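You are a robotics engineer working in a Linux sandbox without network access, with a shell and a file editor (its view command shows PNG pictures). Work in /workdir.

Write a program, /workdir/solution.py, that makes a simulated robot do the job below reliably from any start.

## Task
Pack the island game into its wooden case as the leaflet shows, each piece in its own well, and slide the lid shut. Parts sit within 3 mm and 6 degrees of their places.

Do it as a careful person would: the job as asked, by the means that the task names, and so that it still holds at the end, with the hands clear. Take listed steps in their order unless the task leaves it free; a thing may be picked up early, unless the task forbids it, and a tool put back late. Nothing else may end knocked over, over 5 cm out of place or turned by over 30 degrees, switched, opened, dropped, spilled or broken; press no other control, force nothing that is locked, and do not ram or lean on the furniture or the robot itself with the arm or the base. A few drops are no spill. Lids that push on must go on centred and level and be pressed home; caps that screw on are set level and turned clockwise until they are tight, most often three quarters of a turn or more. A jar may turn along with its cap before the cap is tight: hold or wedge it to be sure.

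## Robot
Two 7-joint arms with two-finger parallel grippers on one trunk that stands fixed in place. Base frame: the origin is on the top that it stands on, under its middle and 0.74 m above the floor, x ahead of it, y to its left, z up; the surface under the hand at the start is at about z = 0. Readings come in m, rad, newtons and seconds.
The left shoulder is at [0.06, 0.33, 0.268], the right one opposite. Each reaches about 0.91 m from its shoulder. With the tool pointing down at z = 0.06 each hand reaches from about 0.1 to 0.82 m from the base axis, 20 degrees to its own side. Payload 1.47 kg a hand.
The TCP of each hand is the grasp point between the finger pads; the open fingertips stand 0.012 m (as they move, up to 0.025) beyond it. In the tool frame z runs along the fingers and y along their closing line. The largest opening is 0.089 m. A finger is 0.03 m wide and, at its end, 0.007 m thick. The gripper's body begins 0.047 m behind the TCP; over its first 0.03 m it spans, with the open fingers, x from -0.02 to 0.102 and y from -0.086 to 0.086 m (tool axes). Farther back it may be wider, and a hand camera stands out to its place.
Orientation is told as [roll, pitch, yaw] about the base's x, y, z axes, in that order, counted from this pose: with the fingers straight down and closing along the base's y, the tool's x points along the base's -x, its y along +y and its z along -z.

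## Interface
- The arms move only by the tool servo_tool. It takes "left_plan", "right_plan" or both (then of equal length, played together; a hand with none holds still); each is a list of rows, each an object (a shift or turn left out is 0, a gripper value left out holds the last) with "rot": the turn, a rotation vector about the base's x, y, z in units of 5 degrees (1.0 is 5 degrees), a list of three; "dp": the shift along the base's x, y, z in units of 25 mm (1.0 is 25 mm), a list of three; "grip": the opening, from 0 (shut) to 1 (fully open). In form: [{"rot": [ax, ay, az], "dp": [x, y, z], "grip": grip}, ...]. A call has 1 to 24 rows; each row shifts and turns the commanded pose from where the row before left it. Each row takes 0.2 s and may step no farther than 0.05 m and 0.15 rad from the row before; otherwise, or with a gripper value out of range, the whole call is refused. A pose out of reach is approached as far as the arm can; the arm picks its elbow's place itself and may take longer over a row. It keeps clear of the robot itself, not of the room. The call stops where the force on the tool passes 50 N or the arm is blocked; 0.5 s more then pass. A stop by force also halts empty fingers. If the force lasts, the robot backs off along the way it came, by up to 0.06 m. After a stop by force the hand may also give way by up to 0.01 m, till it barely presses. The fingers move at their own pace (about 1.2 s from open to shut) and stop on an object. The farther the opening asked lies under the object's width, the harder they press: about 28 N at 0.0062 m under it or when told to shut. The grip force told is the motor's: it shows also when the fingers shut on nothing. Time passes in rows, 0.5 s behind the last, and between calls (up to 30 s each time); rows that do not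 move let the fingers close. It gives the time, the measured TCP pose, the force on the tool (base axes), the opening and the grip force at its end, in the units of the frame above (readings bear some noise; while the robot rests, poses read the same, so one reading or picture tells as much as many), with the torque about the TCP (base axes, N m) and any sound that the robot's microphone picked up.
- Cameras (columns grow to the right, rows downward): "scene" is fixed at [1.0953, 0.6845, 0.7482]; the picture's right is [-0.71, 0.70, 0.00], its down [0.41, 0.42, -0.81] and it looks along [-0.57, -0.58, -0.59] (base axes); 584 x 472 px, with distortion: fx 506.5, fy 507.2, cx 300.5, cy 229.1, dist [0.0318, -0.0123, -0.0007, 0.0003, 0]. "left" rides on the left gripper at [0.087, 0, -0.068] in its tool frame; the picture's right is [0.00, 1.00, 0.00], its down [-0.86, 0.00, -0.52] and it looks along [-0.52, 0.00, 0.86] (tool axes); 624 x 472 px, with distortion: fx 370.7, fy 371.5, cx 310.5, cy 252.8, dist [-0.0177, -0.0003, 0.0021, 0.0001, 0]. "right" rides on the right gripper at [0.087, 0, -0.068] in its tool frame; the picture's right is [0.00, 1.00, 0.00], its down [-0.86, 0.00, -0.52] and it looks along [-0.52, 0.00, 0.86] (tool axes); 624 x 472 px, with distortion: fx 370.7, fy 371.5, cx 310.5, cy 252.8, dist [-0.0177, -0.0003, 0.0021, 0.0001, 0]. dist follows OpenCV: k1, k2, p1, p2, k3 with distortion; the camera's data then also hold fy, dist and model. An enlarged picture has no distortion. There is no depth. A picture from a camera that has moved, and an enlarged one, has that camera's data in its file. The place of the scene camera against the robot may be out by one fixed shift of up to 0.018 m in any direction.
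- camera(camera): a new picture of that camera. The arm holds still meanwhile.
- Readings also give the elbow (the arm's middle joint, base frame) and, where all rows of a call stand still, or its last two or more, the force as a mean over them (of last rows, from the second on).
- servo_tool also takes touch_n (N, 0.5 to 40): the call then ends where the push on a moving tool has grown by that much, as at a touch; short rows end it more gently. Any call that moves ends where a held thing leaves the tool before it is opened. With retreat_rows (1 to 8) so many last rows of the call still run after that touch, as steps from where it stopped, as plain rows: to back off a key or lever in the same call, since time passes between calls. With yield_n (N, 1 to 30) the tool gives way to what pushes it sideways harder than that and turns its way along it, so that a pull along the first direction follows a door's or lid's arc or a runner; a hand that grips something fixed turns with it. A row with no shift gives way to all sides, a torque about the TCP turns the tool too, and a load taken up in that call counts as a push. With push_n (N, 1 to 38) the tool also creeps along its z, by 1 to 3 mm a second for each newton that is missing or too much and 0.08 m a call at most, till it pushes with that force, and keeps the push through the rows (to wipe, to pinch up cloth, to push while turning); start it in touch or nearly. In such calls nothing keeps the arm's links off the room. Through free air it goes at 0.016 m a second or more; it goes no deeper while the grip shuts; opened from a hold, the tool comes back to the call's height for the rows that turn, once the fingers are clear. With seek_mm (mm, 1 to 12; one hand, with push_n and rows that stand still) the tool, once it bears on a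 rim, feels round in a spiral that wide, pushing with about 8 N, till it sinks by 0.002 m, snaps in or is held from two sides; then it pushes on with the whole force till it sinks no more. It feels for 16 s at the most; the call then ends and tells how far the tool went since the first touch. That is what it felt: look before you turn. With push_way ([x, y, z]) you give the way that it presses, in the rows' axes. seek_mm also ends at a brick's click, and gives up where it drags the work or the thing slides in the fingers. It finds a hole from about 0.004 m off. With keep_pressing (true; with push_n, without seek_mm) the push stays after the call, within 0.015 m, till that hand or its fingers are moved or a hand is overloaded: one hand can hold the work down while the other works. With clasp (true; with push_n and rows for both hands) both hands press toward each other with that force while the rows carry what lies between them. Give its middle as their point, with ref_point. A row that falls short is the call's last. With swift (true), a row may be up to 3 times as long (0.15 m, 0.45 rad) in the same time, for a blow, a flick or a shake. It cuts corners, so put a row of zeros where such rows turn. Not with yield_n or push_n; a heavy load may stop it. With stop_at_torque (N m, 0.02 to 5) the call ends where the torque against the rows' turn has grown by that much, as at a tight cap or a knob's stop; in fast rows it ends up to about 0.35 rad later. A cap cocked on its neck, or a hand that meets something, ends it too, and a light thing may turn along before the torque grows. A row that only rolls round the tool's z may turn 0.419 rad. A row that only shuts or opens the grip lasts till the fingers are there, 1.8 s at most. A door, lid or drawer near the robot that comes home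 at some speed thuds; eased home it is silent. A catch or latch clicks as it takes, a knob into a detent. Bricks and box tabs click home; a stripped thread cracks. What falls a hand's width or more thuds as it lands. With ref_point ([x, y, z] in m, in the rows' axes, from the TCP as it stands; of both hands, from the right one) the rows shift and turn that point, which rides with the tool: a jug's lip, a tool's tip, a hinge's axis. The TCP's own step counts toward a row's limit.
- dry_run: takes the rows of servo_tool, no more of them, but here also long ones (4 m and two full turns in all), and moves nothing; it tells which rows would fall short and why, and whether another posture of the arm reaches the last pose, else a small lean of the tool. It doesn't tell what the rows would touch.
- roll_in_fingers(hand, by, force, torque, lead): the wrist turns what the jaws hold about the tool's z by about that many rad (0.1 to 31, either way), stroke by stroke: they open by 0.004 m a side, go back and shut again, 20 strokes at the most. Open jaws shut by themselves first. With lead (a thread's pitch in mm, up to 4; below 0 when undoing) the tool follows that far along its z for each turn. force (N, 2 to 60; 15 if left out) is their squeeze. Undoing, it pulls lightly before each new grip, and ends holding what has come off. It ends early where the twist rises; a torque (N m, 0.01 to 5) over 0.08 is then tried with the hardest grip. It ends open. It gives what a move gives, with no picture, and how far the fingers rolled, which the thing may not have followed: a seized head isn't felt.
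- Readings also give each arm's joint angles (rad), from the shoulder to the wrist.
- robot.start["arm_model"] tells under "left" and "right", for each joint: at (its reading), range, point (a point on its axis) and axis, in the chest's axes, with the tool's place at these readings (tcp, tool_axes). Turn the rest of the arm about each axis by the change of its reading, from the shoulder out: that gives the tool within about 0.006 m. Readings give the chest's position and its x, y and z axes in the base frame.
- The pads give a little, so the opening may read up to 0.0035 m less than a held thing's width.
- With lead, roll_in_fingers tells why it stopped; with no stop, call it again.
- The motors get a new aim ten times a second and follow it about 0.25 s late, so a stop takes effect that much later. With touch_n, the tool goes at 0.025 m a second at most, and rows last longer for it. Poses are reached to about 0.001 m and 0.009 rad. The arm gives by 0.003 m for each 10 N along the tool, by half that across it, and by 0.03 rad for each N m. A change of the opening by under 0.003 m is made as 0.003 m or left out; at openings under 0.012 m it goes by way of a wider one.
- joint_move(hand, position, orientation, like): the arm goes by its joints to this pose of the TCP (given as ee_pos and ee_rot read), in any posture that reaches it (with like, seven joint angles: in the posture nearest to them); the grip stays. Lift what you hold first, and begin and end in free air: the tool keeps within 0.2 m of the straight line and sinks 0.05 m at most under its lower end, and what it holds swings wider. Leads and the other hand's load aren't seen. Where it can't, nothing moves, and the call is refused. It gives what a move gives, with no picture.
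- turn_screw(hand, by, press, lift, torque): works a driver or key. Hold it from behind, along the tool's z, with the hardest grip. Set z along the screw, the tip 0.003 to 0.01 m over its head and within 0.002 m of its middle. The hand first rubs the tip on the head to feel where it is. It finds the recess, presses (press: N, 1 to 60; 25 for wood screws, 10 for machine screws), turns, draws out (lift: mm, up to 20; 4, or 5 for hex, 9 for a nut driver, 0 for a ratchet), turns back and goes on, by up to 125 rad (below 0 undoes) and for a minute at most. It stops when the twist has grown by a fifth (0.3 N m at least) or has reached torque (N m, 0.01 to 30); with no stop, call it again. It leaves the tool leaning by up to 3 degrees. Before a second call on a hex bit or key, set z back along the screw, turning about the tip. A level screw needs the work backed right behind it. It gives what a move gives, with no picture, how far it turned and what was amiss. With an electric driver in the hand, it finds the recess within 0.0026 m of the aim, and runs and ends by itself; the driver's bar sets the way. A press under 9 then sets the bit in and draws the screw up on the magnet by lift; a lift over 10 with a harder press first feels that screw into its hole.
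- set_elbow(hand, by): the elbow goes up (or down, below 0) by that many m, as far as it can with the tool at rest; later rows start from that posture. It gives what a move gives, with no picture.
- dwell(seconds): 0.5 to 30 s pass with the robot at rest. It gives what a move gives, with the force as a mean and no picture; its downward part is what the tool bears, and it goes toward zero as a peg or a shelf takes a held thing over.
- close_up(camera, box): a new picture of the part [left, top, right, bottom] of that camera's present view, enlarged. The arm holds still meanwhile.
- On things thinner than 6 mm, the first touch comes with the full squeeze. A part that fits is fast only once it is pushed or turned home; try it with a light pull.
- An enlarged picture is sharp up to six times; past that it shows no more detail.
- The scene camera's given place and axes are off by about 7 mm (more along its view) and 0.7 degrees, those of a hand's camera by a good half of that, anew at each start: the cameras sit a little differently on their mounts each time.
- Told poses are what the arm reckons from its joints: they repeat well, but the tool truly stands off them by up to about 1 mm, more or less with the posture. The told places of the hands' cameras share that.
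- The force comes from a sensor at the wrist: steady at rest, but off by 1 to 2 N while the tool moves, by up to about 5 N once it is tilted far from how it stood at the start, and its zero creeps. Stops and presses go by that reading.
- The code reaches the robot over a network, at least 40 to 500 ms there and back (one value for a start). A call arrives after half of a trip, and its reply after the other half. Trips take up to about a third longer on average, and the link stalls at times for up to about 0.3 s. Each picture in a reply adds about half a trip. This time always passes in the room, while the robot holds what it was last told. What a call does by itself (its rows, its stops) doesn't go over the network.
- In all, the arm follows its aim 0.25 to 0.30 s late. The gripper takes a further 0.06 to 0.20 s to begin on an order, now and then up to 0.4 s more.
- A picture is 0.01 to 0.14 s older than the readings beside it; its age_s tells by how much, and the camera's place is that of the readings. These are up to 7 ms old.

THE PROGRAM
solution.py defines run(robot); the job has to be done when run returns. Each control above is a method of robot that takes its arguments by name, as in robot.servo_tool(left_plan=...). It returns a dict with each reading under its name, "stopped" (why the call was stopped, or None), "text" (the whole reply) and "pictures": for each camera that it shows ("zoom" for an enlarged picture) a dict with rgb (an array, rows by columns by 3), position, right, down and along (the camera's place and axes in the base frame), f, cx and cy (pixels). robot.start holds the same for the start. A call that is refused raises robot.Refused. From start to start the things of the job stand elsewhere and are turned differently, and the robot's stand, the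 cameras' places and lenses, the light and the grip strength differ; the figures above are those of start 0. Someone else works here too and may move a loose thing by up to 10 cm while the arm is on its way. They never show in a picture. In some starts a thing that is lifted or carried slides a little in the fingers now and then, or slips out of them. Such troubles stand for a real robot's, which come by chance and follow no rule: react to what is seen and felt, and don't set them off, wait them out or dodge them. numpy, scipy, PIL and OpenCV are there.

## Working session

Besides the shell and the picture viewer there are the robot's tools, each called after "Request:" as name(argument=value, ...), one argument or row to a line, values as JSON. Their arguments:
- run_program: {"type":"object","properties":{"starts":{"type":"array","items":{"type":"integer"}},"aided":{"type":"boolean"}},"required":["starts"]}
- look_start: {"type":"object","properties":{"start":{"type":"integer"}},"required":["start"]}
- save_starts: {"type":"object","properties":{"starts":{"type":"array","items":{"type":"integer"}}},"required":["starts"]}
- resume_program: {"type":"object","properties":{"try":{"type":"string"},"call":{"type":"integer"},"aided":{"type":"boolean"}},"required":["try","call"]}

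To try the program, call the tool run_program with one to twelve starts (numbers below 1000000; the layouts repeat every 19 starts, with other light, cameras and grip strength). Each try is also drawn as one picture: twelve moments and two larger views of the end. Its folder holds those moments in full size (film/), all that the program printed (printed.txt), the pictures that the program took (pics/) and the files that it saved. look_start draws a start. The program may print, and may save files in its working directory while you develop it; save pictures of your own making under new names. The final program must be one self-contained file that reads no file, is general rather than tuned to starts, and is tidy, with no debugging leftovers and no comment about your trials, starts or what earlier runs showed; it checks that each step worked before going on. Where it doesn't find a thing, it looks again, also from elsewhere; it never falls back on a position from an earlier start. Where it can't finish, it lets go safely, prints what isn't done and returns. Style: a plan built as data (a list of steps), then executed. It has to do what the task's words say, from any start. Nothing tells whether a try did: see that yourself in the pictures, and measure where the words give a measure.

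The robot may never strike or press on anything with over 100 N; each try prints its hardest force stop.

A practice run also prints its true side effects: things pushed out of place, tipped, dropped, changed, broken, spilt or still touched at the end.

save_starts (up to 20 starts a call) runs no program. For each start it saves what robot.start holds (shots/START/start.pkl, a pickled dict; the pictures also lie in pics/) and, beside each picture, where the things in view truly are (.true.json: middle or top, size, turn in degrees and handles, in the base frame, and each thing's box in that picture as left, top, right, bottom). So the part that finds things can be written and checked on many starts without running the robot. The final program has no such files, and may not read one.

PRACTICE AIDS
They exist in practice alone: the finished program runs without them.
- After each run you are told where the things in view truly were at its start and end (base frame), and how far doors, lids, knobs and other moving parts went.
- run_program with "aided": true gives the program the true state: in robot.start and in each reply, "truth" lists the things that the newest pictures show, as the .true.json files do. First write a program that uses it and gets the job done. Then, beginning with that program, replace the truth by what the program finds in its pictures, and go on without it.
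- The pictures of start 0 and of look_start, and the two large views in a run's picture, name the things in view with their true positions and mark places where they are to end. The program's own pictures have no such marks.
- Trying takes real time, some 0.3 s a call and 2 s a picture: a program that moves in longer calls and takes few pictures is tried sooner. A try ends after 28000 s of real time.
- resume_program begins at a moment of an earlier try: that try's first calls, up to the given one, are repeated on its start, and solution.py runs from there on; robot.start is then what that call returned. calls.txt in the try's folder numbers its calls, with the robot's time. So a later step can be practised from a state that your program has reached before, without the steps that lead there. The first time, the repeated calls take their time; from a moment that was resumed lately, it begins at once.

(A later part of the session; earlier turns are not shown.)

```bash
cd /workdir && cat dev/p1_shapes.py
```

```text
"""Pack the island game into its case and slide the lid shut.

Things are found by fitting shape models to the pictures of the hand cameras.
PLAN, at the end of the file, lists the steps of the job.  Lengths are in
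millimetres and poses are 4x4 matrices in the base frame.
"""
import functools
import itertools
from collections import namedtuple

import cv2
import numpy as np
from scipy.ndimage import gaussian_filter1d, grey_dilation
from scipy.optimize import least_squares
from scipy.spatial.distance import cdist
from scipy.spatial.transform import Rotation

# ------------------------------------------------------------------ geometry

UP = np.array([0.0, 0.0, 1.0])


def rigid(rotation=None, position=(0, 0, 0)):
    pose = np.eye(4)
    if rotation is not None:
        pose[:3, :3] = rotation
    pose[:3, 3] = position
    return pose


def shift(x=0.0, y=0.0, z=0.0):
    return rigid(None, (x, y, z))


def turn(axis, degrees):
    return rigid(Rotation.from_euler(axis, degrees, degrees=True).as_matrix())


def inverse(pose):
    return rigid(pose[:3, :3].T, -pose[:3, :3].T @ pose[:3, 3])


def apply(pose, points):
    return np.asarray(points, float) @ pose[:3, :3].T + pose[:3, 3]


def nudge(pose, twist):
    """The pose shifted by twist[:3] and turned about its origin by twist[3:]."""
    return rigid(Rotation.from_rotvec(twist[3:]).as_matrix() @ pose[:3, :3], pose[:3, 3] + twist[:3])


def twist_to(pose, goal):
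    """The twist that nudges pose to goal."""
    spin = Rotation.from_matrix(goal[:3, :3] @ pose[:3, :3].T).as_rotvec()
    return np.r_[goal[:3, 3] - pose[:3, 3], spin]


def apart(pose, other):
    """Distance, and angle in degrees, between two poses."""
    twist = twist_to(pose, other)
    return np.linalg.norm(twist[:3]), np.degrees(np.linalg.norm(twist[3:]))


def near(pose, other, distance, degrees):
    gap, angle = apart(pose, other)
    return gap <= distance and angle <= degrees


def heading(pose):
    return np.degrees(np.arctan2(pose[1, 0], pose[0, 0]))


def lean(pose):
    return np.degrees(np.arccos(np.clip(pose[2, 2], -1, 1)))


def wrap(degrees, period=360):
    return (degrees + period / 2) % period - period / 2


def unit(vectors):
    return vectors / np.maximum(np.linalg.norm(vectors, axis=-1, keepdims=True), 1e-9)


def grid(*axes):
    return np.array(list(itertools.product(*axes)), float)


class Block:
    """A box from low to high in the frame of pose: something that hides or is in the way."""

    def __init__(self, low, high, pose=None):
        self.low, self.high = np.array(low, float), np.array(high, float)
        self.pose = np.eye(4) if pose is None else pose

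    def at(self, pose):
        return Block(self.low, self.high, pose @ self.pose)

    def corners(self):
        return apply(self.pose, grid(*zip(self.low, self.high)))

    def frame(self, spacing=12.0):
        """Points along the edges of the box."""
        ticks = [np.linspace(a, b, int((b - a) / spacing) + 2) for a, b in zip(self.low, self.high)]
        points = grid(*ticks)
        return apply(self.pose, points[((points == self.low) | (points == self.high)).sum(1) >= 2])

    def distance(self, points):
        """Signed distance of points from the box."""
        local = apply(inverse(self.pose), points)
        out = np.maximum(self.low - local, local - self.high)
        return np.linalg.norm(np.maximum(out, 0), axis=-1) + np.minimum(out.max(-1), 0)

    def hides(self, points, eye):
        back = inverse(self.pose)
        local = apply(back, points)
        ray = apply(back, eye) - local + 1e-9
        a, b = (self.low - local) / ray, (self.high - local) / ray
        return np.minimum(np.maximum(a, b).min(-1), 1) > np.maximum(np.minimum(a, b).max(-1), 0)


# -------------------------------------------------------------------- shapes

# Each paint runs from its palest to its deepest look in (log R/G, log G/B),
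# followed by the range of its brightness.
PAINTS = {
    "red": ((0.50, 0.08), (1.50, 0.25), 30, 300),
    "blue": ((-0.15, -0.25), (-0.60, -0.70), 25, 300),
    "green": ((-0.26, 0.30), (-0.75, 0.75), 25, 300),
    "yellow": ((0.02, 0.60), (0.36, 1.50), 50, 300),
    "teal": ((-0.32, 0.00), (-1.20, 0.06), 25, 300),
    "orange": ((0.46, 0.58), (0.80, 1.15), 70, 300),
    "gold": ((0.17, 0.66), (0.50, 1.45), 40, 300),
    "pink": ((0.20, 0.00), (0.60, 0.08), 70, 300),
    "white": ((0.00, 0.00), (0.10, 0.18), 90, 300),
    "chalk": ((0.02, 0.04), (0.28, 0.30), 70, 300),
    "cream": ((0.04, 0.12), (0.20, 0.36), 70, 300),
    "grey": ((-0.03, -0.03), (0.07, 0.08), 0, 135),
    "dark": ((-0.02, -0.02), (0.20, 0.24), 0, 150),
    "walnut": ((0.30, 0.22), (0.62, 0.66), 20, 230),
    "pine": ((0.08, 0.26), (0.26, 0.50), 80, 300),
    "sky": ((-0.25, -0.10), (-0.62, -0.20), 50, 300),
    "beam": ((-0.08, 0.03), (-0.18, 0.12), 90, 300),
    "grass": ((-0.16, 0.38), (-0.30, 0.65), 60, 300),
    "print": ((0.00, 0.00), (0.35, 0.45), 0, 170),
}


def oblong(length, width, x=0.0, y=0.0):
    return np.array([[-1, -1], [1, -1], [1, 1], [-1, 1]]) * [length / 2, width / 2] + [x, y]


def oval(rx, ry=None, x=0.0, y=0.0, sides=24):
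    angle = np.arange(sides) * 2 * np.pi / sides
    return np.c_[x + rx * np.cos(angle), y + (ry or rx) * np.sin(angle)]


def level(outline, z):
    return np.c_[outline, np.full(len(outline), z)]


def inside(outline, points):
    """Which points lie within the polygon."""
    a, b = outline[:, None], np.roll(outline, -1, 0)[:, None]
    x, y = points[:, 0], points[:, 1]
    crossing = a[..., 0] + (y - a[..., 1]) * (b[..., 0] - a[..., 0]) / (b[..., 1] - a[..., 1] + 1e-12)
    return (((a[..., 1] > y) != (b[..., 1] > y)) & (x < crossing)).sum(0) % 2 == 1


def area_vector(corners):
    return np.cross(corners, np.roll(corners, -1, 0)).sum(0) / 2


class Shape:
    """The look of a thing, as spots on its faces and marks along their borders.

    A mark has its face to the left of its direction.  It shows as an outline
    where the face beyond it is turned away, else only if the border is sharp.
    """

    SPOT = np.dtype([("at", float, 3), ("normal", float, 3), ("area", float), ("paint", "U8")])
    MARK = np.dtype([("at", float, 3), ("along", float, 3), ("normal", float, 3), ("beyond", float, 3),
                     ("sharp", bool), ("round", float), ("paint", "U8")])

    def __init__(self, size, key, pitch):
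        self.size, self.key, self.pitch = np.array(size, float), key, pitch
        self.spots, self.marks = np.zeros(0, self.SPOT), np.zeros(0, self.MARK)
        self.screens = []
        self.solids = [Block(-self.size / 2, self.size / 2)]
        self.floors = []
        self.round = False
        self.print = None               # the paint that tells its doubles apart
        self.twins = [np.eye(4)]        # turns that change nothing
        self.doubles = [np.eye(4)]      # turns that change only the print
        self.attitudes = [np.eye(4)]    # the ways it can lie, upright first
        self.pinches = []               # (yaw of the fingers' closing line from y, width)

    def border(self, a, b, normal, beyond, paint, sharp=False, rounding=0.0):
        count = max(1, int(np.linalg.norm(b - a) / self.pitch * 1.6))
        marks = [(a + (b - a) * (i + 0.75) / (count + 0.5), unit(b - a), normal, beyond, sharp, rounding, paint)
                 for i in range(count)]
        self.marks = np.r_[self.marks, np.array(marks, self.MARK)]

    def cover(self, corners, paint, weight=1.0):
        """Spread spots over a flat face, in place of any that were there."""
        area = area_vector(corners)
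        normal, first = unit(area), unit(corners[1] - corners[0])
        frame = rigid(np.c_[first, np.cross(normal, first), normal], corners.mean(0))
        outline = apply(inverse(frame), corners)[:, :2]
        old = apply(inverse(frame), self.spots["at"])
        self.spots = self.spots[~(inside(outline, old) & (abs(old[:, 2]) < 0.01))]
        counts = np.maximum(1, np.round(np.ptp(outline, axis=0) / self.pitch)).astype(int)
        points = outline.min(0) + np.ptp(outline, axis=0) * grid(*[(np.arange(n) + 0.5) / n for n in counts])
        points = apply(frame, level(points[inside(outline, points)], 0))
        if paint:
            spots = [(p, normal, weight * np.linalg.norm(area) / len(points), paint) for p in points]
            self.spots = np.r_[self.spots, np.array(spots, self.SPOT)]

    def loft(self, rings, paints, frame=np.eye(4), rounding=0.0):
        """Add a solid through (outline, z) rings, with a paint for each band between them."""
        rings = [apply(frame, level(outline, z)) for outline, z in rings]
        faces = [(rings[0][::-1], paints[0]), (rings[-1], paints[-1])]
        for low, high, paint in zip(rings, rings[1:], paints):
            faces += [(np.array([low[i - 1], low[i], high[i], high[i - 1]]), paint) for i in range(len(low))]
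        sides = {}
        for corners, paint in faces:
            self.cover(corners, paint)
            for a, b in zip(corners, np.roll(corners, -1, 0)):
                sides[tuple(a), tuple(b)] = unit(area_vector(corners)), paint
        for (a, b), (normal, paint) in sides.items():
            beyond, other = sides[b, a]
            sharp = other != paint or normal @ beyond < 0.75
            self.border(np.array(a), np.array(b), normal, beyond, paint, sharp, rounding)
        return self

    def decal(self, outline, paint, frame, weight=1.0, edged=True):
        """Add a print; its outline runs anticlockwise in the xy plane of frame."""
        corners = apply(frame, level(np.array(outline, float), 0))
        self.cover(corners, paint, weight)
        if edged:
            for a, b in zip(corners, np.roll(corners, -1, 0)):
                self.border(a, b, frame[:3, 2], -frame[:3, 2], paint)

    def bottom(self, pose):
        return apply(pose, self.marks["at"])[:, 2].min()

    def hides(self, points, eye):
        hidden = np.zeros(len(points), bool)
        for screen in self.screens:
            hidden |= screen.hides(points, eye)
        return hidden


# The case's frame lies under its middle, with x towards the end that takes the lid.
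CASE_SIZE = (240, 170, 64)
INSERT_TOP, LEDGE = 20.0, 53.0
Well = namedtuple("Well", "x y floor outline paint")
WELLS = {
    "red box": Well(-78, 46, 6, oblong(33.2, 43.2), "red"),
    "blue box": Well(-26, 46, 6, oblong(33.2, 43.2), "blue"),
    "green box": Well(26, 46, 6, oblong(33.2, 43.2), "green"),
    "yellow box": Well(78, 46, 6, oblong(33.2, 43.2), "yellow"),
    "teal deck": Well(-66, -6, 5, oblong(69.2, 19.2), "teal"),
    "orange deck": Well(-66, -46, 5, oblong(69.2, 19.2), "orange"),
    "sand timer": Well(24, -5, 10, oblong(76.2, 28.9), "white"),
    "lighthouse": Well(89, -3, 8, oval(10.5), "white"),
    "coin pot": Well(86, -47, 8, oval(15.6), "white"),
    "first die": Well(0, -49, 12, oblong(21.2, 21.2), "white"),
    "second die": Well(40, -49, 12, oblong(21.2, 21.2), "white"),
}


def seat_in_case(name):
    well = WELLS[name]
    return shift(well.x, well.y, well.floor + 0.8 + SHAPES[name].size[2] / 2)


class CaseShape(Shape):
    """The case, with the named pieces in their wells."""

    def __init__(self, packed=()):
        super().__init__(CASE_SIZE, "grey", 9.0)
        self.solids = [Block((-120, -85, 0), (120, -77, 64)), Block((-120, 77, 0), (120, 85, 64)),
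                       Block((-120, -85, 0), (-112, 85, 64)), Block((112, -85, 0), (120, 85, LEDGE))]
        self.floors = [Block((-112, -77, 0), (112, 77, INSERT_TOP))]
        self.screens = [Block(wall.low + 0.6, wall.high - 0.6) for wall in self.solids]
        pieces = [SHAPES[name].solids[0].at(seat_in_case(name)) for name in packed]
        self.solids += pieces
        self.screens += pieces
        self.decal(oblong(224, 154), "grey", shift(z=INSERT_TOP))
        for outline in (oblong(240, 8, 0, 81), oblong(240, 8, 0, -81), oblong(8, 154, -116, 0)):
            self.cover(level(outline, 64), "walnut")
        half = [(-112, 77), (110, 77), (110, 81), (120, 81), (120, 85), (-120, 85)]
        rim = level(half + [(x, -y) for x, y in half[::-1]], 64)
        ledge, foot = level(oblong(8, 154, 116), LEDGE), level(oblong(240, 170), 0)
        for a, b in [*zip(rim, np.roll(rim, -1, 0)), ledge[[1, 2]], ledge[[3, 0]]]:
            self.border(a, b, UP, np.cross(unit(b - a), UP), "walnut", True, 0.6)
        for a, b in zip(foot, np.roll(foot, -1, 0)):
            self.border(a, b, np.cross(unit(b - a), UP), -UP, "walnut", True, 0.6)
        for well in WELLS.values():
            mouth = level(well.outline + [well.x, well.y], INSERT_TOP)
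            drop = UP * (well.floor + 0.2 - INSERT_TOP)
            self.cover(mouth, None)
            self.cover(mouth + drop, well.paint, 3.0)
            for a, b in zip(mouth, np.roll(mouth, -1, 0)):
                inward = np.cross(UP, unit(b - a))
                self.border(a, b, UP, inward, well.paint)
                self.border(a + drop, b + drop, UP, -inward, well.paint)

    def hides(self, points, eye):
        rise = (INSERT_TOP - points[:, 2:]) / (eye[2] - points[:, 2:])
        crossing = points + (eye - points) * rise
        sunk = points[:, 2] < INSERT_TOP - 1
        for well in WELLS.values():
            sunk[sunk] = ~inside(well.outline + [well.x, well.y], crossing[sunk])
        return sunk | super().hides(points, eye)


def cuboid(size, paint, pitch, rounding):
    outline = oblong(*size[:2])
    shape = Shape(size, paint, pitch)
    shape.doubles += [turn(axis, 180) for axis in "zxy"]
    shape.attitudes += [turn("x", 90), turn("y", 90), turn("x", 180), turn("x", -90), turn("y", -90)]
    shape.pinches = [(0, size[1]), (90, size[0])]
    return shape.loft([(outline, -size[2] / 2), (outline, size[2] / 2)], [paint], rounding=rounding)


def box_shape(paint):
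    shape = cuboid((32, 42, 36), paint, 4.0, 2.0)
    shape.print = "white"
    half = [(2.5, -14.5), (10.4, -14.5), (5.9, -1.4), (11.7, 3.4), (2.9, 6.4), (4.3, 9.1), (4.0, 12.1), (2.3, 14.1)]
    shape.decal([(0, -9.2)] + half + [(0, 14.7)] + [(-x, y) for x, y in half[::-1]], "white", shift(z=18), 2.0)
    return shape


def deck_shape(paint):
    shape = cuboid((68, 18, 44), paint, 4.5, 1.7)
    shape.print = "cream"
    shape.twins.append(turn("z", 180))
    for side in (0, 180):
        face = turn("z", side) @ turn("x", 90) @ shift(z=9)
        shape.decal(oblong(68, 12, 0, -16), "cream", face, edged=False)
    shape.marks["paint"][(shape.marks["at"][:, 2] < -10) & (abs(shape.marks["normal"][:, 1]) > 0.9)] = "cream"
    return shape


def die_shape():
    shape = cuboid((20, 20, 20), "white", 3.0, 1.6)
    shape.key, shape.print = "pip", "dark"
    shape.doubles = [turn("z", yaw) @ attitude for attitude in shape.attitudes for yaw in range(0, 360, 90)]
    two, four = [(-1, 1), (1, -1)], [(-1, 1), (1, -1), (-1, -1), (1, 1)]
    faces = [(turn("y", -90), [(0, 0)]), (turn("x", 180), two), (turn("x", 90), two + [(0, 0)]),
             (turn("x", -90), four), (np.eye(4), four + [(0, 0)]), (turn("y", 90), four + [(0, -1), (0, 1)])]
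    for frame, pips in faces:
        for x, y in pips:
            shape.decal(oval(1.9, None, 5 * x, 5 * y, 6), "dark", frame @ shift(z=10), 5.0)
    return shape


def timer_shape():
    shape = Shape((75, 27.7, 24), "pink", 3.5)
    shape.twins = [turn("z", yaw) @ turn("x", roll) for yaw in (0, 180) for roll in range(0, 360, 60)]
    shape.attitudes.append(turn("y", 90))
    shape.pinches = [(90, 75)]
    for side in (0, 180):
        frame = turn("z", side) @ turn("y", 90) @ turn("z", 90)
        cap = oval(13.86, sides=6)
        shape.loft([(cap, 30.5), (cap, 37.5)], ["walnut"], frame, 0.7)
        bulb = [(oval(r, sides=16), z) for r, z in ((1.0, 0.1), (7.3, 12), (8.5, 22), (7.7, 30.4))]
        shape.loft(bulb, ["pink"] * 3, frame)
        shape.screens += [Block((-6.5, -11.5, 31), (6.5, 11.5, 37), frame @ turn("z", a)) for a in (0, 60, 120)]
        shape.screens.append(Block((-5, -5, 13), (5, 5, 30), frame))
    shape.marks = shape.marks[abs(shape.marks["at"][:, 0]) > 1]
    return shape


def turned_shape(profile, paints, pitch):
    """A round thing through (radius, height) rings."""
    width, height = 2 * profile[0][0], profile[-1][1]
    shape = Shape((width, width, height), paints[-1], pitch)
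    shape.round, shape.twins = True, [turn("z", yaw) for yaw in range(0, 360, 15)]
    shape.attitudes.append(turn("x", 90))
    shape.pinches = [(0, width)]
    return shape.loft([(oval(radius), z - height / 2) for radius, z in profile], paints)


def lighthouse_shape():
    profile = [(10, 0), (10, 14), (9.1, 23.5), (7.7, 33), (8.9, 33.2), (0.6, 41)]
    shape = turned_shape(profile, ["chalk", "red", "chalk", "red", "red"], 3.5)
    shape.marks = shape.marks[~np.isin(shape.marks["at"][:, 2] + 20.5, (33, 41))]
    shape.screens = [Block((-6, -6, 12.2), (6, 6, 12.4), turn("z", yaw)) for yaw in (0, 30, 60)]
    return shape


def pot_shape():
    shape = turned_shape([(15, 0), (15, 32), (14, 33)], ["gold", "gold"], 4.0)
    shape.print = "dark"
    shape.doubles.append(turn("x", 180))
    seam = [((x, y, 7.3), (x / 15, y / 15, 0), 3.0, "dark") for x, y in oval(15)]
    shape.spots = np.r_[shape.spots, np.array(seam, Shape.SPOT)]
    return shape


# The lid's frame lies under its middle, with x towards the handle.
LID_THICKNESS = 4.0
LID_HANDLE = Block((101.5, -60, LID_THICKNESS), (115.5, 60, 21))


def lid_shape():
    shape = Shape((231, 161, 21), "sky", 9.0)
    shape.solids = [Block((-115.5, -80.5, 0), (115.5, 80.5, LID_THICKNESS)), LID_HANDLE]
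    shape.screens = [Block(LID_HANDLE.low + 1, LID_HANDLE.high - 1)]
    top = shift(z=LID_THICKNESS)
    shape.decal(oblong(230.2, 159.4), "pine", top, 0.3)
    shape.decal(oblong(189, 99.2, -7.0, 15.9), "sky", top)
    shape.decal([(-86.8, 58.2), (-86.8, 23.8), (28, 41.7)], "beam", top)
    shape.decal(oval(40.2, 18, 32.7, -6.6), "cream", top)
    shape.decal(oval(32.3, 14, 32.7, -0.1), "grass", top, 2.0)
    marks = shape.marks
    shape.marks = marks[~((marks["paint"] == "cream") & (marks["at"][:, 1] > 3))]
    bar = oblong(*(LID_HANDLE.high - LID_HANDLE.low)[:2], (LID_HANDLE.low[0] + LID_HANDLE.high[0]) / 2)
    return shape.loft([(bar, LID_THICKNESS), (bar, LID_HANDLE.high[2])], ["walnut"], rounding=1.5)


def leaflet_shape():
    """Its frame lies under the middle of the card, which faces -y."""
    shape = Shape((420, 140, 265), "white", 22.0)
    card = shift(y=-70, z=2) @ turn("x", 62)
    shape.solids = [Block((-210, 0, -4), (210, 297, 0), card)]
    shape.decal(oblong(420, 297, 0, 148.5), "white", card)
    for x, y in grid((-152, -51, 51, 152), (65, 195)):
        shape.decal(oblong(80, 60, x, y), "print", card, edged=False)
    return shape


def tray_shape():
    shape = Shape((290, 290, 17), "pine", 12.0)
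    shape.solids = [Block((139, -145, 0), (145, 145, 17), turn("z", a)) for a in (0, 90, 180, 270)]
    shape.floors = [Block((-145, -145, 0), (145, 145, 5))]
    return shape


SHAPES = {
    **{paint + " box": box_shape(paint) for paint in ("red", "blue", "green", "yellow")},
    **{paint + " deck": deck_shape(paint) for paint in ("teal", "orange")},
    **dict.fromkeys(("first die", "second die"), die_shape()),
    **dict.fromkeys(("left tray", "right tray"), tray_shape()),
    "sand timer": timer_shape(), "lighthouse": lighthouse_shape(), "coin pot": pot_shape(),
    "case": CaseShape(), "lid": lid_shape(), "leaflet": leaflet_shape(),
}


def finger_reach(gap):
    """How far the fingertips stand beyond the TCP; the fingers swing on 55 mm links."""
    return np.sqrt(55.0 ** 2 - (gap / 2 - 9.0) ** 2) - 30.0


def finger_blocks(gap):
    """The fingers and their links in the tool's frame."""
    tip, half = finger_reach(gap), gap / 2
    return [Block((-width, half + inner, tip - top), (width, half + outer, tip - bottom), turn("z", side))
            for side in (0, 180)
            for width, inner, outer, bottom, top in ((16.8, 0.5, 7.5, -0.8, 41), (9, 5, 14, 7, 41),
                                                     (16, 3, 18, 39, 58), (16, 3, 48, 50, 90))]


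@functools.lru_cache(maxsize=64)
def hand_points(gap):
    """Points on the fingers, the gripper's body, its camera and the wrist, in the tool's frame."""
    tip, half = finger_reach(gap), gap / 2
    side = np.r_[grid(np.linspace(-16, 16, 7), (half, half + 7), tip - np.arange(0, 41, 5)),
                 grid((-9, 0, 9), [half + 13.3], tip - np.arange(7.5, 41, 4)),
                 grid((-15, 0, 15), [half + 16.5], tip - np.array([43, 47, 51])),
                 grid((-15, 15), [half / 2 + 40], [tip / 2 - 49])]
    body = np.r_[grid((-38, 0, 38), np.linspace(-60, 60, 9), (-77, -110, -150)),
                 grid((-20, 20), np.linspace(-1, 1, 11) * (half / 2 + 64), [-47]),
                 grid((70, 86, 104), (-16, 0, 16), (-47, -85)), level(oval(55, sides=12), -190)]
    return np.r_[side, side * [1, -1, 1], body]
```

```bash
cd /workdir && cat dev/p2_vision.py
```

```text
# -------------------------------------------------------------------- vision

Fit = namedtuple("Fit", "pose edges paint seen matches")
WORKSPACE = Block((100, -750, -10), (720, 750, 300))


def merit(fit):
    return (2 * fit.edges + fit.paint) / 3 * min(1.0, 0.6 + fit.seen)


def is_sure(fit):
    return merit(fit) > 0.5 and fit.edges > 0.48


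def freedom(x=0.0, y=0.0, z=0.0, roll=0.0, pitch=0.0, yaw=0.0, frame=np.eye(4)):
    """The twists by which a guessed pose may be off, given along the axes of frame (mm, degrees)."""
    spread = np.r_[x, y, z, np.radians([roll, pitch, yaw])]
    return (np.kron(np.eye(2), frame[:3, :3]) * spread)[:, spread > 0]


def tones(rgb):
    """Two colour ratios that shading leaves nearly alone, and the brightness."""
    log = np.log(np.maximum(rgb, 0) + 6)
    return log[..., 0] - log[..., 1], log[..., 1] - log[..., 2], rgb.max(-1)


def likeness(paint, a, b, value):
    """How much, from 0 to 1, these tones look like the paint."""
    (a0, b0), (a1, b1), darkest, brightest = PAINTS[paint]
    share = np.clip(((a - a0) * (a1 - a0) + (b - b0) * (b1 - b0)) / ((a1 - a0) ** 2 + (b1 - b0) ** 2), 0, 1)
    ideal_a, ideal_b = a0 + share * (a1 - a0), b0 + share * (b1 - b0)
    off = np.hypot(a - ideal_a, b - ideal_b) / (0.055 + 0.1 * np.hypot(ideal_a, ideal_b))
    return np.clip(1.7 - off, 0, 1) * np.clip(np.minimum(value - darkest, brightest - value) / 30 + 0.5, 0, 1)


class View:
    """One picture, free of distortion, with its camera and whatever blocks the sight."""

    def __init__(self, picture, mount=np.eye(4), blocks=(), gains=1.0):
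        self.focal = np.array([picture["f"], picture.get("fy", picture["f"])])
        self.centre = np.array([picture["cx"], picture["cy"]]) - 0.5
        self.size = np.array(picture["rgb"].shape[1::-1])
        rgb = (picture["rgb"] * gains).astype(np.float32)
        if picture.get("dist") is not None:
            lens = np.array([[self.focal[0], 0, self.centre[0]], [0, self.focal[1], self.centre[1]], [0, 0, 1]])
            maps = cv2.initUndistortRectifyMap(lens, np.array(picture["dist"], float), None, lens,
                                               tuple(map(int, self.size)), cv2.CV_32FC1)
            rgb = cv2.remap(rgb, *maps, cv2.INTER_CUBIC, borderMode=cv2.BORDER_REPLICATE)
        self.rgb = cv2.GaussianBlur(rgb, (0, 0), 0.7)
        axes = Rotation.from_matrix(np.c_[picture["right"], picture["down"], picture["along"]]).as_matrix()
        self.told = rigid(axes, 1000 * np.array(picture["position"]))
        self.pose = self.told @ mount
        self.blocks = list(blocks)
        self.maps = {}

    @property
    def eye(self):
        return self.pose[:3, 3]

    def project(self, points, pose=None):
        local = apply(inverse(self.pose if pose is None else pose), points)
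        return self.centre + self.focal * local[..., :2] / np.maximum(local[..., 2:], 1.0)

    def cast(self, pixels, z):
        """Where the rays through these pixels come down to height z."""
        rays = level((pixels - self.centre) / self.focal, 1.0) @ self.pose[:3, :3].T
        return self.eye + rays * ((z - self.eye[2]) / np.minimum(rays[:, 2], -1e-3))[:, None]

    def sees(self, points, blocks=(), margin=4):
        pixels = self.project(points)
        seen = ((pixels >= margin) & (pixels < self.size - margin - 1)).all(-1)
        for block in [*self.blocks, *blocks]:
            seen[seen] = ~block.hides(points[seen], self.eye)
        return seen

    def sample(self, pixels):
        pixels = pixels.astype(np.float32)
        return cv2.remap(self.rgb, pixels[..., 0], pixels[..., 1], cv2.INTER_LINEAR, borderMode=cv2.BORDER_REPLICATE)

    def balance(self):
        """The gains that take the colour cast out of this camera, going by the wooden top."""
        points = level(grid(range(330, 690, 10), range(-500, 500, 10)), 0)
        a, b, _ = tones(np.median(self.sample(self.project(points[self.sees(points)])[None])[0], axis=0))
        return np.exp([0.19 - a, 0.0, b - 0.33])

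    def map(self, paint):
        """The likeness of each pixel to the paint; dark goes by what is around it, and a pip is dark on white."""
        if paint in ("dark", "pip") and paint not in self.maps:
            width = int(8 * self.focal[0] / min(self.eye[2], 250)) | 1
            closed = cv2.morphologyEx(self.rgb, cv2.MORPH_CLOSE, np.ones((width, width), np.uint8))
            self.maps["dark"] = np.clip(6.3 - 7 * self.rgb.max(-1) / np.maximum(closed.max(-1), 1), 0, 1)
            self.maps["pip"] = self.maps["dark"] * likeness("white", *tones(closed))
        elif paint not in self.maps:
            self.maps[paint] = likeness(paint, *tones(self.rgb))
        return self.maps[paint]

    def lookup(self, paints, pixels):
        """The likeness of the pixels (..., n, 2) to their n paints."""
        columns, rows = np.moveaxis(np.clip(np.rint(pixels), 0, self.size - 1).astype(int), -1, 0)
        found = np.zeros(rows.shape)
        for paint in np.unique(paints):
            chosen = paints == paint
            found[..., chosen] = self.map(paint)[rows[..., chosen], columns[..., chosen]]
        return found


def facing_spots(view, shape, pose):
    """The spots that the shape turns to the camera, and the areas that they show it.

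    Orange that faces the light from above does not count, since it then looks like wood.
    """
    eye = apply(inverse(pose), view.eye)
    slant = (unit(eye - shape.spots["at"]) * shape.spots["normal"]).sum(1)
    glaring = (shape.spots["paint"] == "orange") & (shape.spots["normal"] @ pose[2, :3] > 0.8)
    chosen = (slant > 0.1) & ~shape.hides(shape.spots["at"], eye)
    return shape.spots[chosen], (shape.spots["area"] * slant * ~glaring)[chosen]


class Contour:
    """The marks of a posed shape that a view shows, and the picture across each of them."""

    def __init__(self, view, shape, pose, blocks):
        eye = apply(inverse(pose), view.eye)
        marks = shape.marks
        sight = unit(eye - marks["at"])
        own, beyond = (sight * marks["normal"]).sum(1), (sight * marks["beyond"]).sum(1)
        shown = (own > 0) & ((beyond <= 0) | (marks["sharp"] & (own >= beyond)))
        marks, sight, outline = marks[shown], sight[shown], beyond[shown] <= 0
        ridge = marks["normal"] + marks["beyond"]
        graze = unit(np.cross(marks["along"], sight))
        bulge = np.where(outline[:, None], graze, unit(ridge))
        core = ridge / np.maximum(1 + (marks["normal"] * marks["beyond"]).sum(1), 0.1)[:, None]
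        local = marks["at"] + marks["round"][:, None] * (bulge - core)
        open_to_view = ~shape.hides(local, eye)
        chosen = open_to_view & view.sees(apply(pose, local), blocks)
        self.view, self.possible = view, open_to_view.sum()
        self.local, self.paints, self.outline = local[chosen], marks["paint"][chosen], outline[chosen]
        self.weight = np.where(self.outline, 1.0, 0.4)
        points = apply(pose, self.local)
        self.pixels = view.project(points)
        along = unit(view.project(apply(pose, self.local + 0.1 * marks["along"][chosen])) - self.pixels)
        self.along, self.outward = along, np.c_[-along[:, 1], along[:, 0]]
        slope = np.stack([((view.project(points + 0.1 * axis) - self.pixels) * self.outward).sum(1) / 0.1
                          for axis in np.eye(3)], 1)
        self.jacobian = np.c_[slope, np.cross(points - pose[:3, 3], slope)]

    def edges(self, reach, step):
        """Offsets across the marks, how much each is like the expected edge, and the contrast there."""
        offsets = np.arange(-reach - 4, reach + 4 + step / 2, step)
        across = self.pixels[:, None] + offsets[:, None] * self.outward[:, None]
        rgb = sum(self.view.sample(across + k * self.along[:, None]) for k in (-1.5, 0, 1.5)) / 3
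        slope = gaussian_filter1d(rgb, 0.7 / step, axis=1, order=1, mode="nearest") / step
        shade = unit(rgb + 6)
        hue_slope = slope - shade * (slope * shade).sum(-1, keepdims=True)
        contrast = np.sqrt((slope ** 2).sum(-1) + 6 * (hue_slope ** 2).sum(-1))
        strength = contrast / (np.linalg.norm(rgb, axis=-1) + 60)
        like = np.zeros(contrast.shape)
        for paint in np.unique(self.paints):
            like[self.paints == paint] = likeness(paint, *tones(rgb[self.paints == paint]))
        side = int(round(2 / step))
        within, without = np.roll(like, side, 1), np.roll(like, -side, 1) * self.outline[:, None]
        worth = strength ** 2 / (strength ** 2 + 0.02 ** 2) * (0.5 + 0.5 * within) * (1 - 0.4 * without)
        peak = (contrast >= np.roll(contrast, 1, 1)) & (contrast > np.roll(contrast, -1, 1))
        return offsets, worth * (peak & (abs(offsets) <= reach)), contrast

    def nearest_edges(self, reach):
        """For each mark the offset of its best edge, to a fraction of a pixel, and that edge's worth."""
        offsets, worth, contrast = self.edges(reach, 0.5)
        best = np.clip((worth * np.exp(-0.5 * (offsets / reach) ** 2)).argmax(1), 1, len(offsets) - 2)
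        rows = np.arange(len(best))
        before, here, after = (contrast[rows, best + k] for k in (-1, 0, 1))
        part = 0.25 * (after - before) / np.maximum(2 * here - before - after, 1e-6)
        return offsets[best] + np.clip(part, -0.5, 0.5), worth[rows, best]


def contours_of(views, shape, pose, blocks):
    contours = [Contour(view, shape, pose, blocks) for view in views]
    return [contour for contour in contours if len(contour.pixels) >= 8]


def sweep(contours, basis, spent, spread):
    """The change of pose, in units of basis, that lays the most marks onto edges."""
    random = np.random.default_rng(0)
    jacobian = np.vstack([contour.jacobian for contour in contours]) @ basis
    weight = np.concatenate([contour.weight for contour in contours])
    scale = np.linalg.norm(jacobian, axis=1).mean()
    reach = int(np.clip(2.5 * spread * scale, 4, 70))
    worth = np.vstack([contour.edges(reach, 1.0)[1] for contour in contours])
    best, scatter = np.zeros(len(spent)), np.eye(len(spent)) * spread
    for _ in range(7):
        width = max(1.5, 0.7 * np.linalg.norm(jacobian @ scatter, axis=1).mean())
        tent = -abs(np.arange(-int(width) - 1, int(width) + 2))[None] / (width + 1)
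        field = grey_dilation(worth, structure=tent, mode="constant")
        trials = np.r_[[best], best + random.normal(size=(400, len(best))) @ scatter.T]
        columns = np.clip(np.rint(trials @ jacobian.T).astype(int) + reach + 4, 0, worth.shape[1] - 1)
        score = field[np.arange(len(weight)), columns] @ weight / weight.sum()
        elite = trials[np.argsort(0.004 * ((trials + spent) ** 2).sum(1) - score)[:30]]
        best = elite[0]
        scatter = np.linalg.cholesky((elite - best).T @ (elite - best) / 30 + 1e-6 * np.eye(len(best)))
    return best


def refine(views, shape, pose, basis, blocks=(), spreads=(1.0, 0.3)):
    """Fit a shape to the views, starting at pose and moving it within the freedom given by basis."""
    spent = np.zeros(basis.shape[1])
    for spread, reach in [(spread, None) for spread in spreads] + [(None, 3), (None, 2), (None, 2)]:
        contours = contours_of(views, shape, pose, blocks)
        if not contours:
            return Fit(pose, 0.0, 0.0, 0.0, [])
        if spread:
            change = sweep(contours, basis, spent, spread)
        else:
            found = [contour.nearest_edges(reach) for contour in contours]
            offset, worth = map(np.concatenate, zip(*found))
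            jacobian = np.vstack([contour.jacobian for contour in contours]) @ basis
            weight = np.concatenate([contour.weight for contour in contours])
            change = np.zeros(len(spent))
            for _ in range(5):
                trust = weight * worth / (1 + ((offset - jacobian @ change) / (0.25 * reach)) ** 2)
                change = np.linalg.solve(jacobian.T * trust @ jacobian + np.eye(len(spent)),
                                         jacobian.T @ (trust * offset) - spent)
        pose, spent = nudge(pose, basis @ change), spent + change
    leeway = np.concatenate([0.35 * np.linalg.norm(contour.jacobian[:, :3], axis=1) for contour in contours]).clip(0.8)
    met = np.minimum(2 * worth, 1) * np.clip(2 - abs(offset - jacobian @ change) / leeway, 0, 1)
    matches = [(contour.view, contour.local, contour.pixels + o[:, None] * contour.outward, contour.outward,
                m * contour.weight) for contour, (o, m) in zip(contours, found)]
    seen = max(len(contour.pixels) / contour.possible for contour in contours)
    return Fit(pose, met @ weight / weight.sum(), paint_match(views, shape, pose, blocks), seen, matches)


def paint_match(views, shape, pose, blocks=()):
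    """The share of the shape's visible surface that has the right colour in the views."""
    right, total = 0.0, 1e-9
    for view in views:
        spots, areas = facing_spots(view, shape, pose)
        points = apply(pose, spots["at"])
        areas = areas * view.sees(points, blocks)
        right += areas @ view.lookup(spots["paint"], view.project(points))
        total += areas.sum()
    return right / total


def by_print(views, shape, pose, blocks, doubles):
    """The pose, turned by the one of the doubles that puts the shape's print where the views show it."""
    def score(candidate):
        total = 0.0
        for view in views:
            spots, areas = facing_spots(view, shape, candidate)
            points = apply(candidate, spots["at"])
            pale = np.log(view.sample(view.project(points)[None])[0].min(-1).clip(0) + 6)
            seen, printed = view.sees(points, blocks), spots["paint"] == shape.print
            ground = (spots["normal"] @ spots["normal"].T > 0.95) & seen & ~printed
            contrast = (pale - ground @ pale / ground.sum(1).clip(1)) * (-2 if shape.print == "dark" else 2)
            total += (areas * (seen & printed & ground.any(1))) @ (contrast.clip(0, 1) - 0.3)
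        return total

    return max((pose @ double for double in doubles), key=score)


def key_pixels(view, shape, distance):
    """Pixels at which the middle of the shape might be, going by its key colour."""
    span = np.median(shape.size) * view.focal[0] / distance
    density = cv2.blur(view.map(shape.key), (int(span) | 1,) * 2)
    step = max(1, int(span / (16 if shape.key == "pip" else 11)))
    density -= cv2.blur(view.map(shape.key), (int(4 * span) | 1,) * 2)
    rows, columns = np.nonzero(density[::step, ::step] > {"pip": 0.03, "pink": 0.08}.get(shape.key, 0.17))
    return np.c_[columns, rows] * float(step)


def surround(shape, rotation, sight):
    """Points just outside the outline that the turned shape shows along the line of sight."""
    across = unit(np.cross(sight, [0.3, 1, 0]))
    ways = oval(1, sides=12) @ [across, unit(np.cross(sight, across))]
    points = shape.marks["at"] @ rotation.T
    return points[(points @ ways.T).argmax(0)] + 4 * ways


def propose(view, shape, places, attitude, yaws, count):
    """The few poses, at these places and turns, whose colours agree best with the view."""
    scored = []
    cells = np.floor(places[:, :2] / (2 * shape.size.max()))
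    for cell in np.unique(cells, axis=0):
        group = places[(cells == cell).all(1)]
        for yaw in yaws:
            rotation = (turn("z", yaw) @ attitude)[:3, :3]
            spots, areas = facing_spots(view, shape, rigid(rotation, group.mean(0)))
            pixels = view.project(group[:, None] + spots["at"] @ rotation.T)
            framed = ((pixels >= 0) & (pixels < view.size)).all(-1)
            halo = view.project(group[:, None] + surround(shape, rotation, group.mean(0) - view.eye))
            spill = view.lookup(np.full(halo.shape[1], shape.key), halo).mean(1, keepdims=True)
            gain = (view.lookup(spots["paint"], pixels) - 0.3 - 0.7 * spill) * framed
            score = gain @ areas / np.sqrt(areas.sum() + 1)
            scored += [(score[i], rigid(rotation, group[i])) for i in best_apart(score, group, shape.size.min())]
    chosen = []
    for score, pose in sorted(scored, key=lambda entry: -entry[0]):
        if score > 0 and not any(near(pose, other, np.median(shape.size) / 2, 40) for _, other in chosen):
            chosen.append((score, pose))
            if len(chosen) == count:
                break
    return chosen


def best_apart(score, places, distance):
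    """The index of the best score, and of the best one well away from it."""
    first = score.argmax()
    far = np.linalg.norm(places - places[first], axis=1) > distance
    return {first, np.where(far, score, -np.inf).argmax() if far.any() else first}


def detect(view, shape, attitudes, height, region, blocks, slack):
    """Fits of the shape anywhere in the region, best first; height(pose) tells how high a pose would rest."""
    pixels = key_pixels(view, shape, 1.1 * view.eye[2])
    pixels = pixels[view.sees(view.cast(pixels, 8), blocks, 0)]
    proposals = []
    for attitude in attitudes:
        places = view.cast(pixels, height(attitude))
        places = places[region.distance(places) < 0]
        proposals += propose(view, shape, places, attitude, range(0, 360, 10), 6)
    fits = []
    for _, pose in sorted(proposals, key=lambda entry: -entry[0])[:4 + 2 * len(attitudes)]:
        pose[:3, 3] = view.cast(view.project(pose[None, :3, 3]), height(pose))[0]
        reach = np.sqrt(shape.size.max()) / 2
        fits.append(refine([view], shape, pose, freedom(reach, reach, slack, yaw=20 / reach), blocks))
    return sorted(fits, key=merit, reverse=True)


def find_tray(view, middle, blocks):
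    """The pose of a square tray near middle, by the straight edges of its rim, and how clear they are."""
    cell, half = 2.0, 150
    ticks = np.arange(-half, half + 1) * cell
    plane = np.stack([*np.meshgrid(ticks, ticks, indexing="ij"), np.full((len(ticks),) * 2, 15.0)], -1)
    points = plane + [middle[0], middle[1], 0]
    grey = np.log(view.sample(view.project(points)).sum(-1) + 30)
    valid = cv2.erode(view.sees(points, blocks).astype(np.float32), np.ones((5, 5), np.uint8))
    rim, best = int(round(142 / cell)), (-1.0, None)
    for yaw in np.arange(-45, 45, 1.0):
        warp = cv2.getRotationMatrix2D((half, half), -yaw, 1.0)
        turned, mask = (cv2.warpAffine(image, warp, image.shape) for image in (grey, valid))
        mask = cv2.erode(mask, np.ones((5, 5), np.uint8))
        score = 0
        for axis in (0, 1):
            run = (2 * rim - 10, 1) if axis == 0 else (1, 2 * rim - 10)
            ridge = np.clip(-gaussian_filter1d(turned, 1.2, axis=axis, order=2) / 0.02, -1, 1) * mask
            line = np.sqrt(np.maximum(cv2.blur(ridge, run), 0) + 0.05)
            score = score + np.roll(line, rim, axis) + np.roll(line, -rim, axis)
        score = score[rim:-rim, rim:-rim] / 4
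        i, j = np.unravel_index(score.argmax(), score.shape)
        if score[i, j] > best[0]:
            best = score[i, j], shift(*middle[:2]) @ turn("z", yaw) @ shift(ticks[i + rim], ticks[j + rim])
    return best[1], best[0]


def solve_mount(matches, pose):
    """How a hand camera truly sits, from edges of the case (standing on the table) in several views.

    Returns the correction to the camera's told pose, the case's pose and the worst view's misfit in pixels.
    """
    def unpack(x):
        return nudge(np.eye(4), x[:6] * [4, 4, 8, 0.007, 0.007, 0.007]), shift(x[6], x[7]) @ turn("z", x[8])

    def misfits(x):
        mount, case = unpack(x)
        return [((view.project(apply(case, local), view.told @ mount) - pixels) * outward).sum(1)[worth > 0.4]
                for view, local, pixels, outward, worth in matches]

    x = np.r_[np.zeros(6), pose[:2, 3], heading(pose)]
    for scale in (5.0, 0.4):
        x = least_squares(lambda x: np.concatenate([*misfits(x), x[:6]]), x, loss="soft_l1", f_scale=scale).x
    return *unpack(x), max(np.median(abs(misfit)) for misfit in misfits(x))
```

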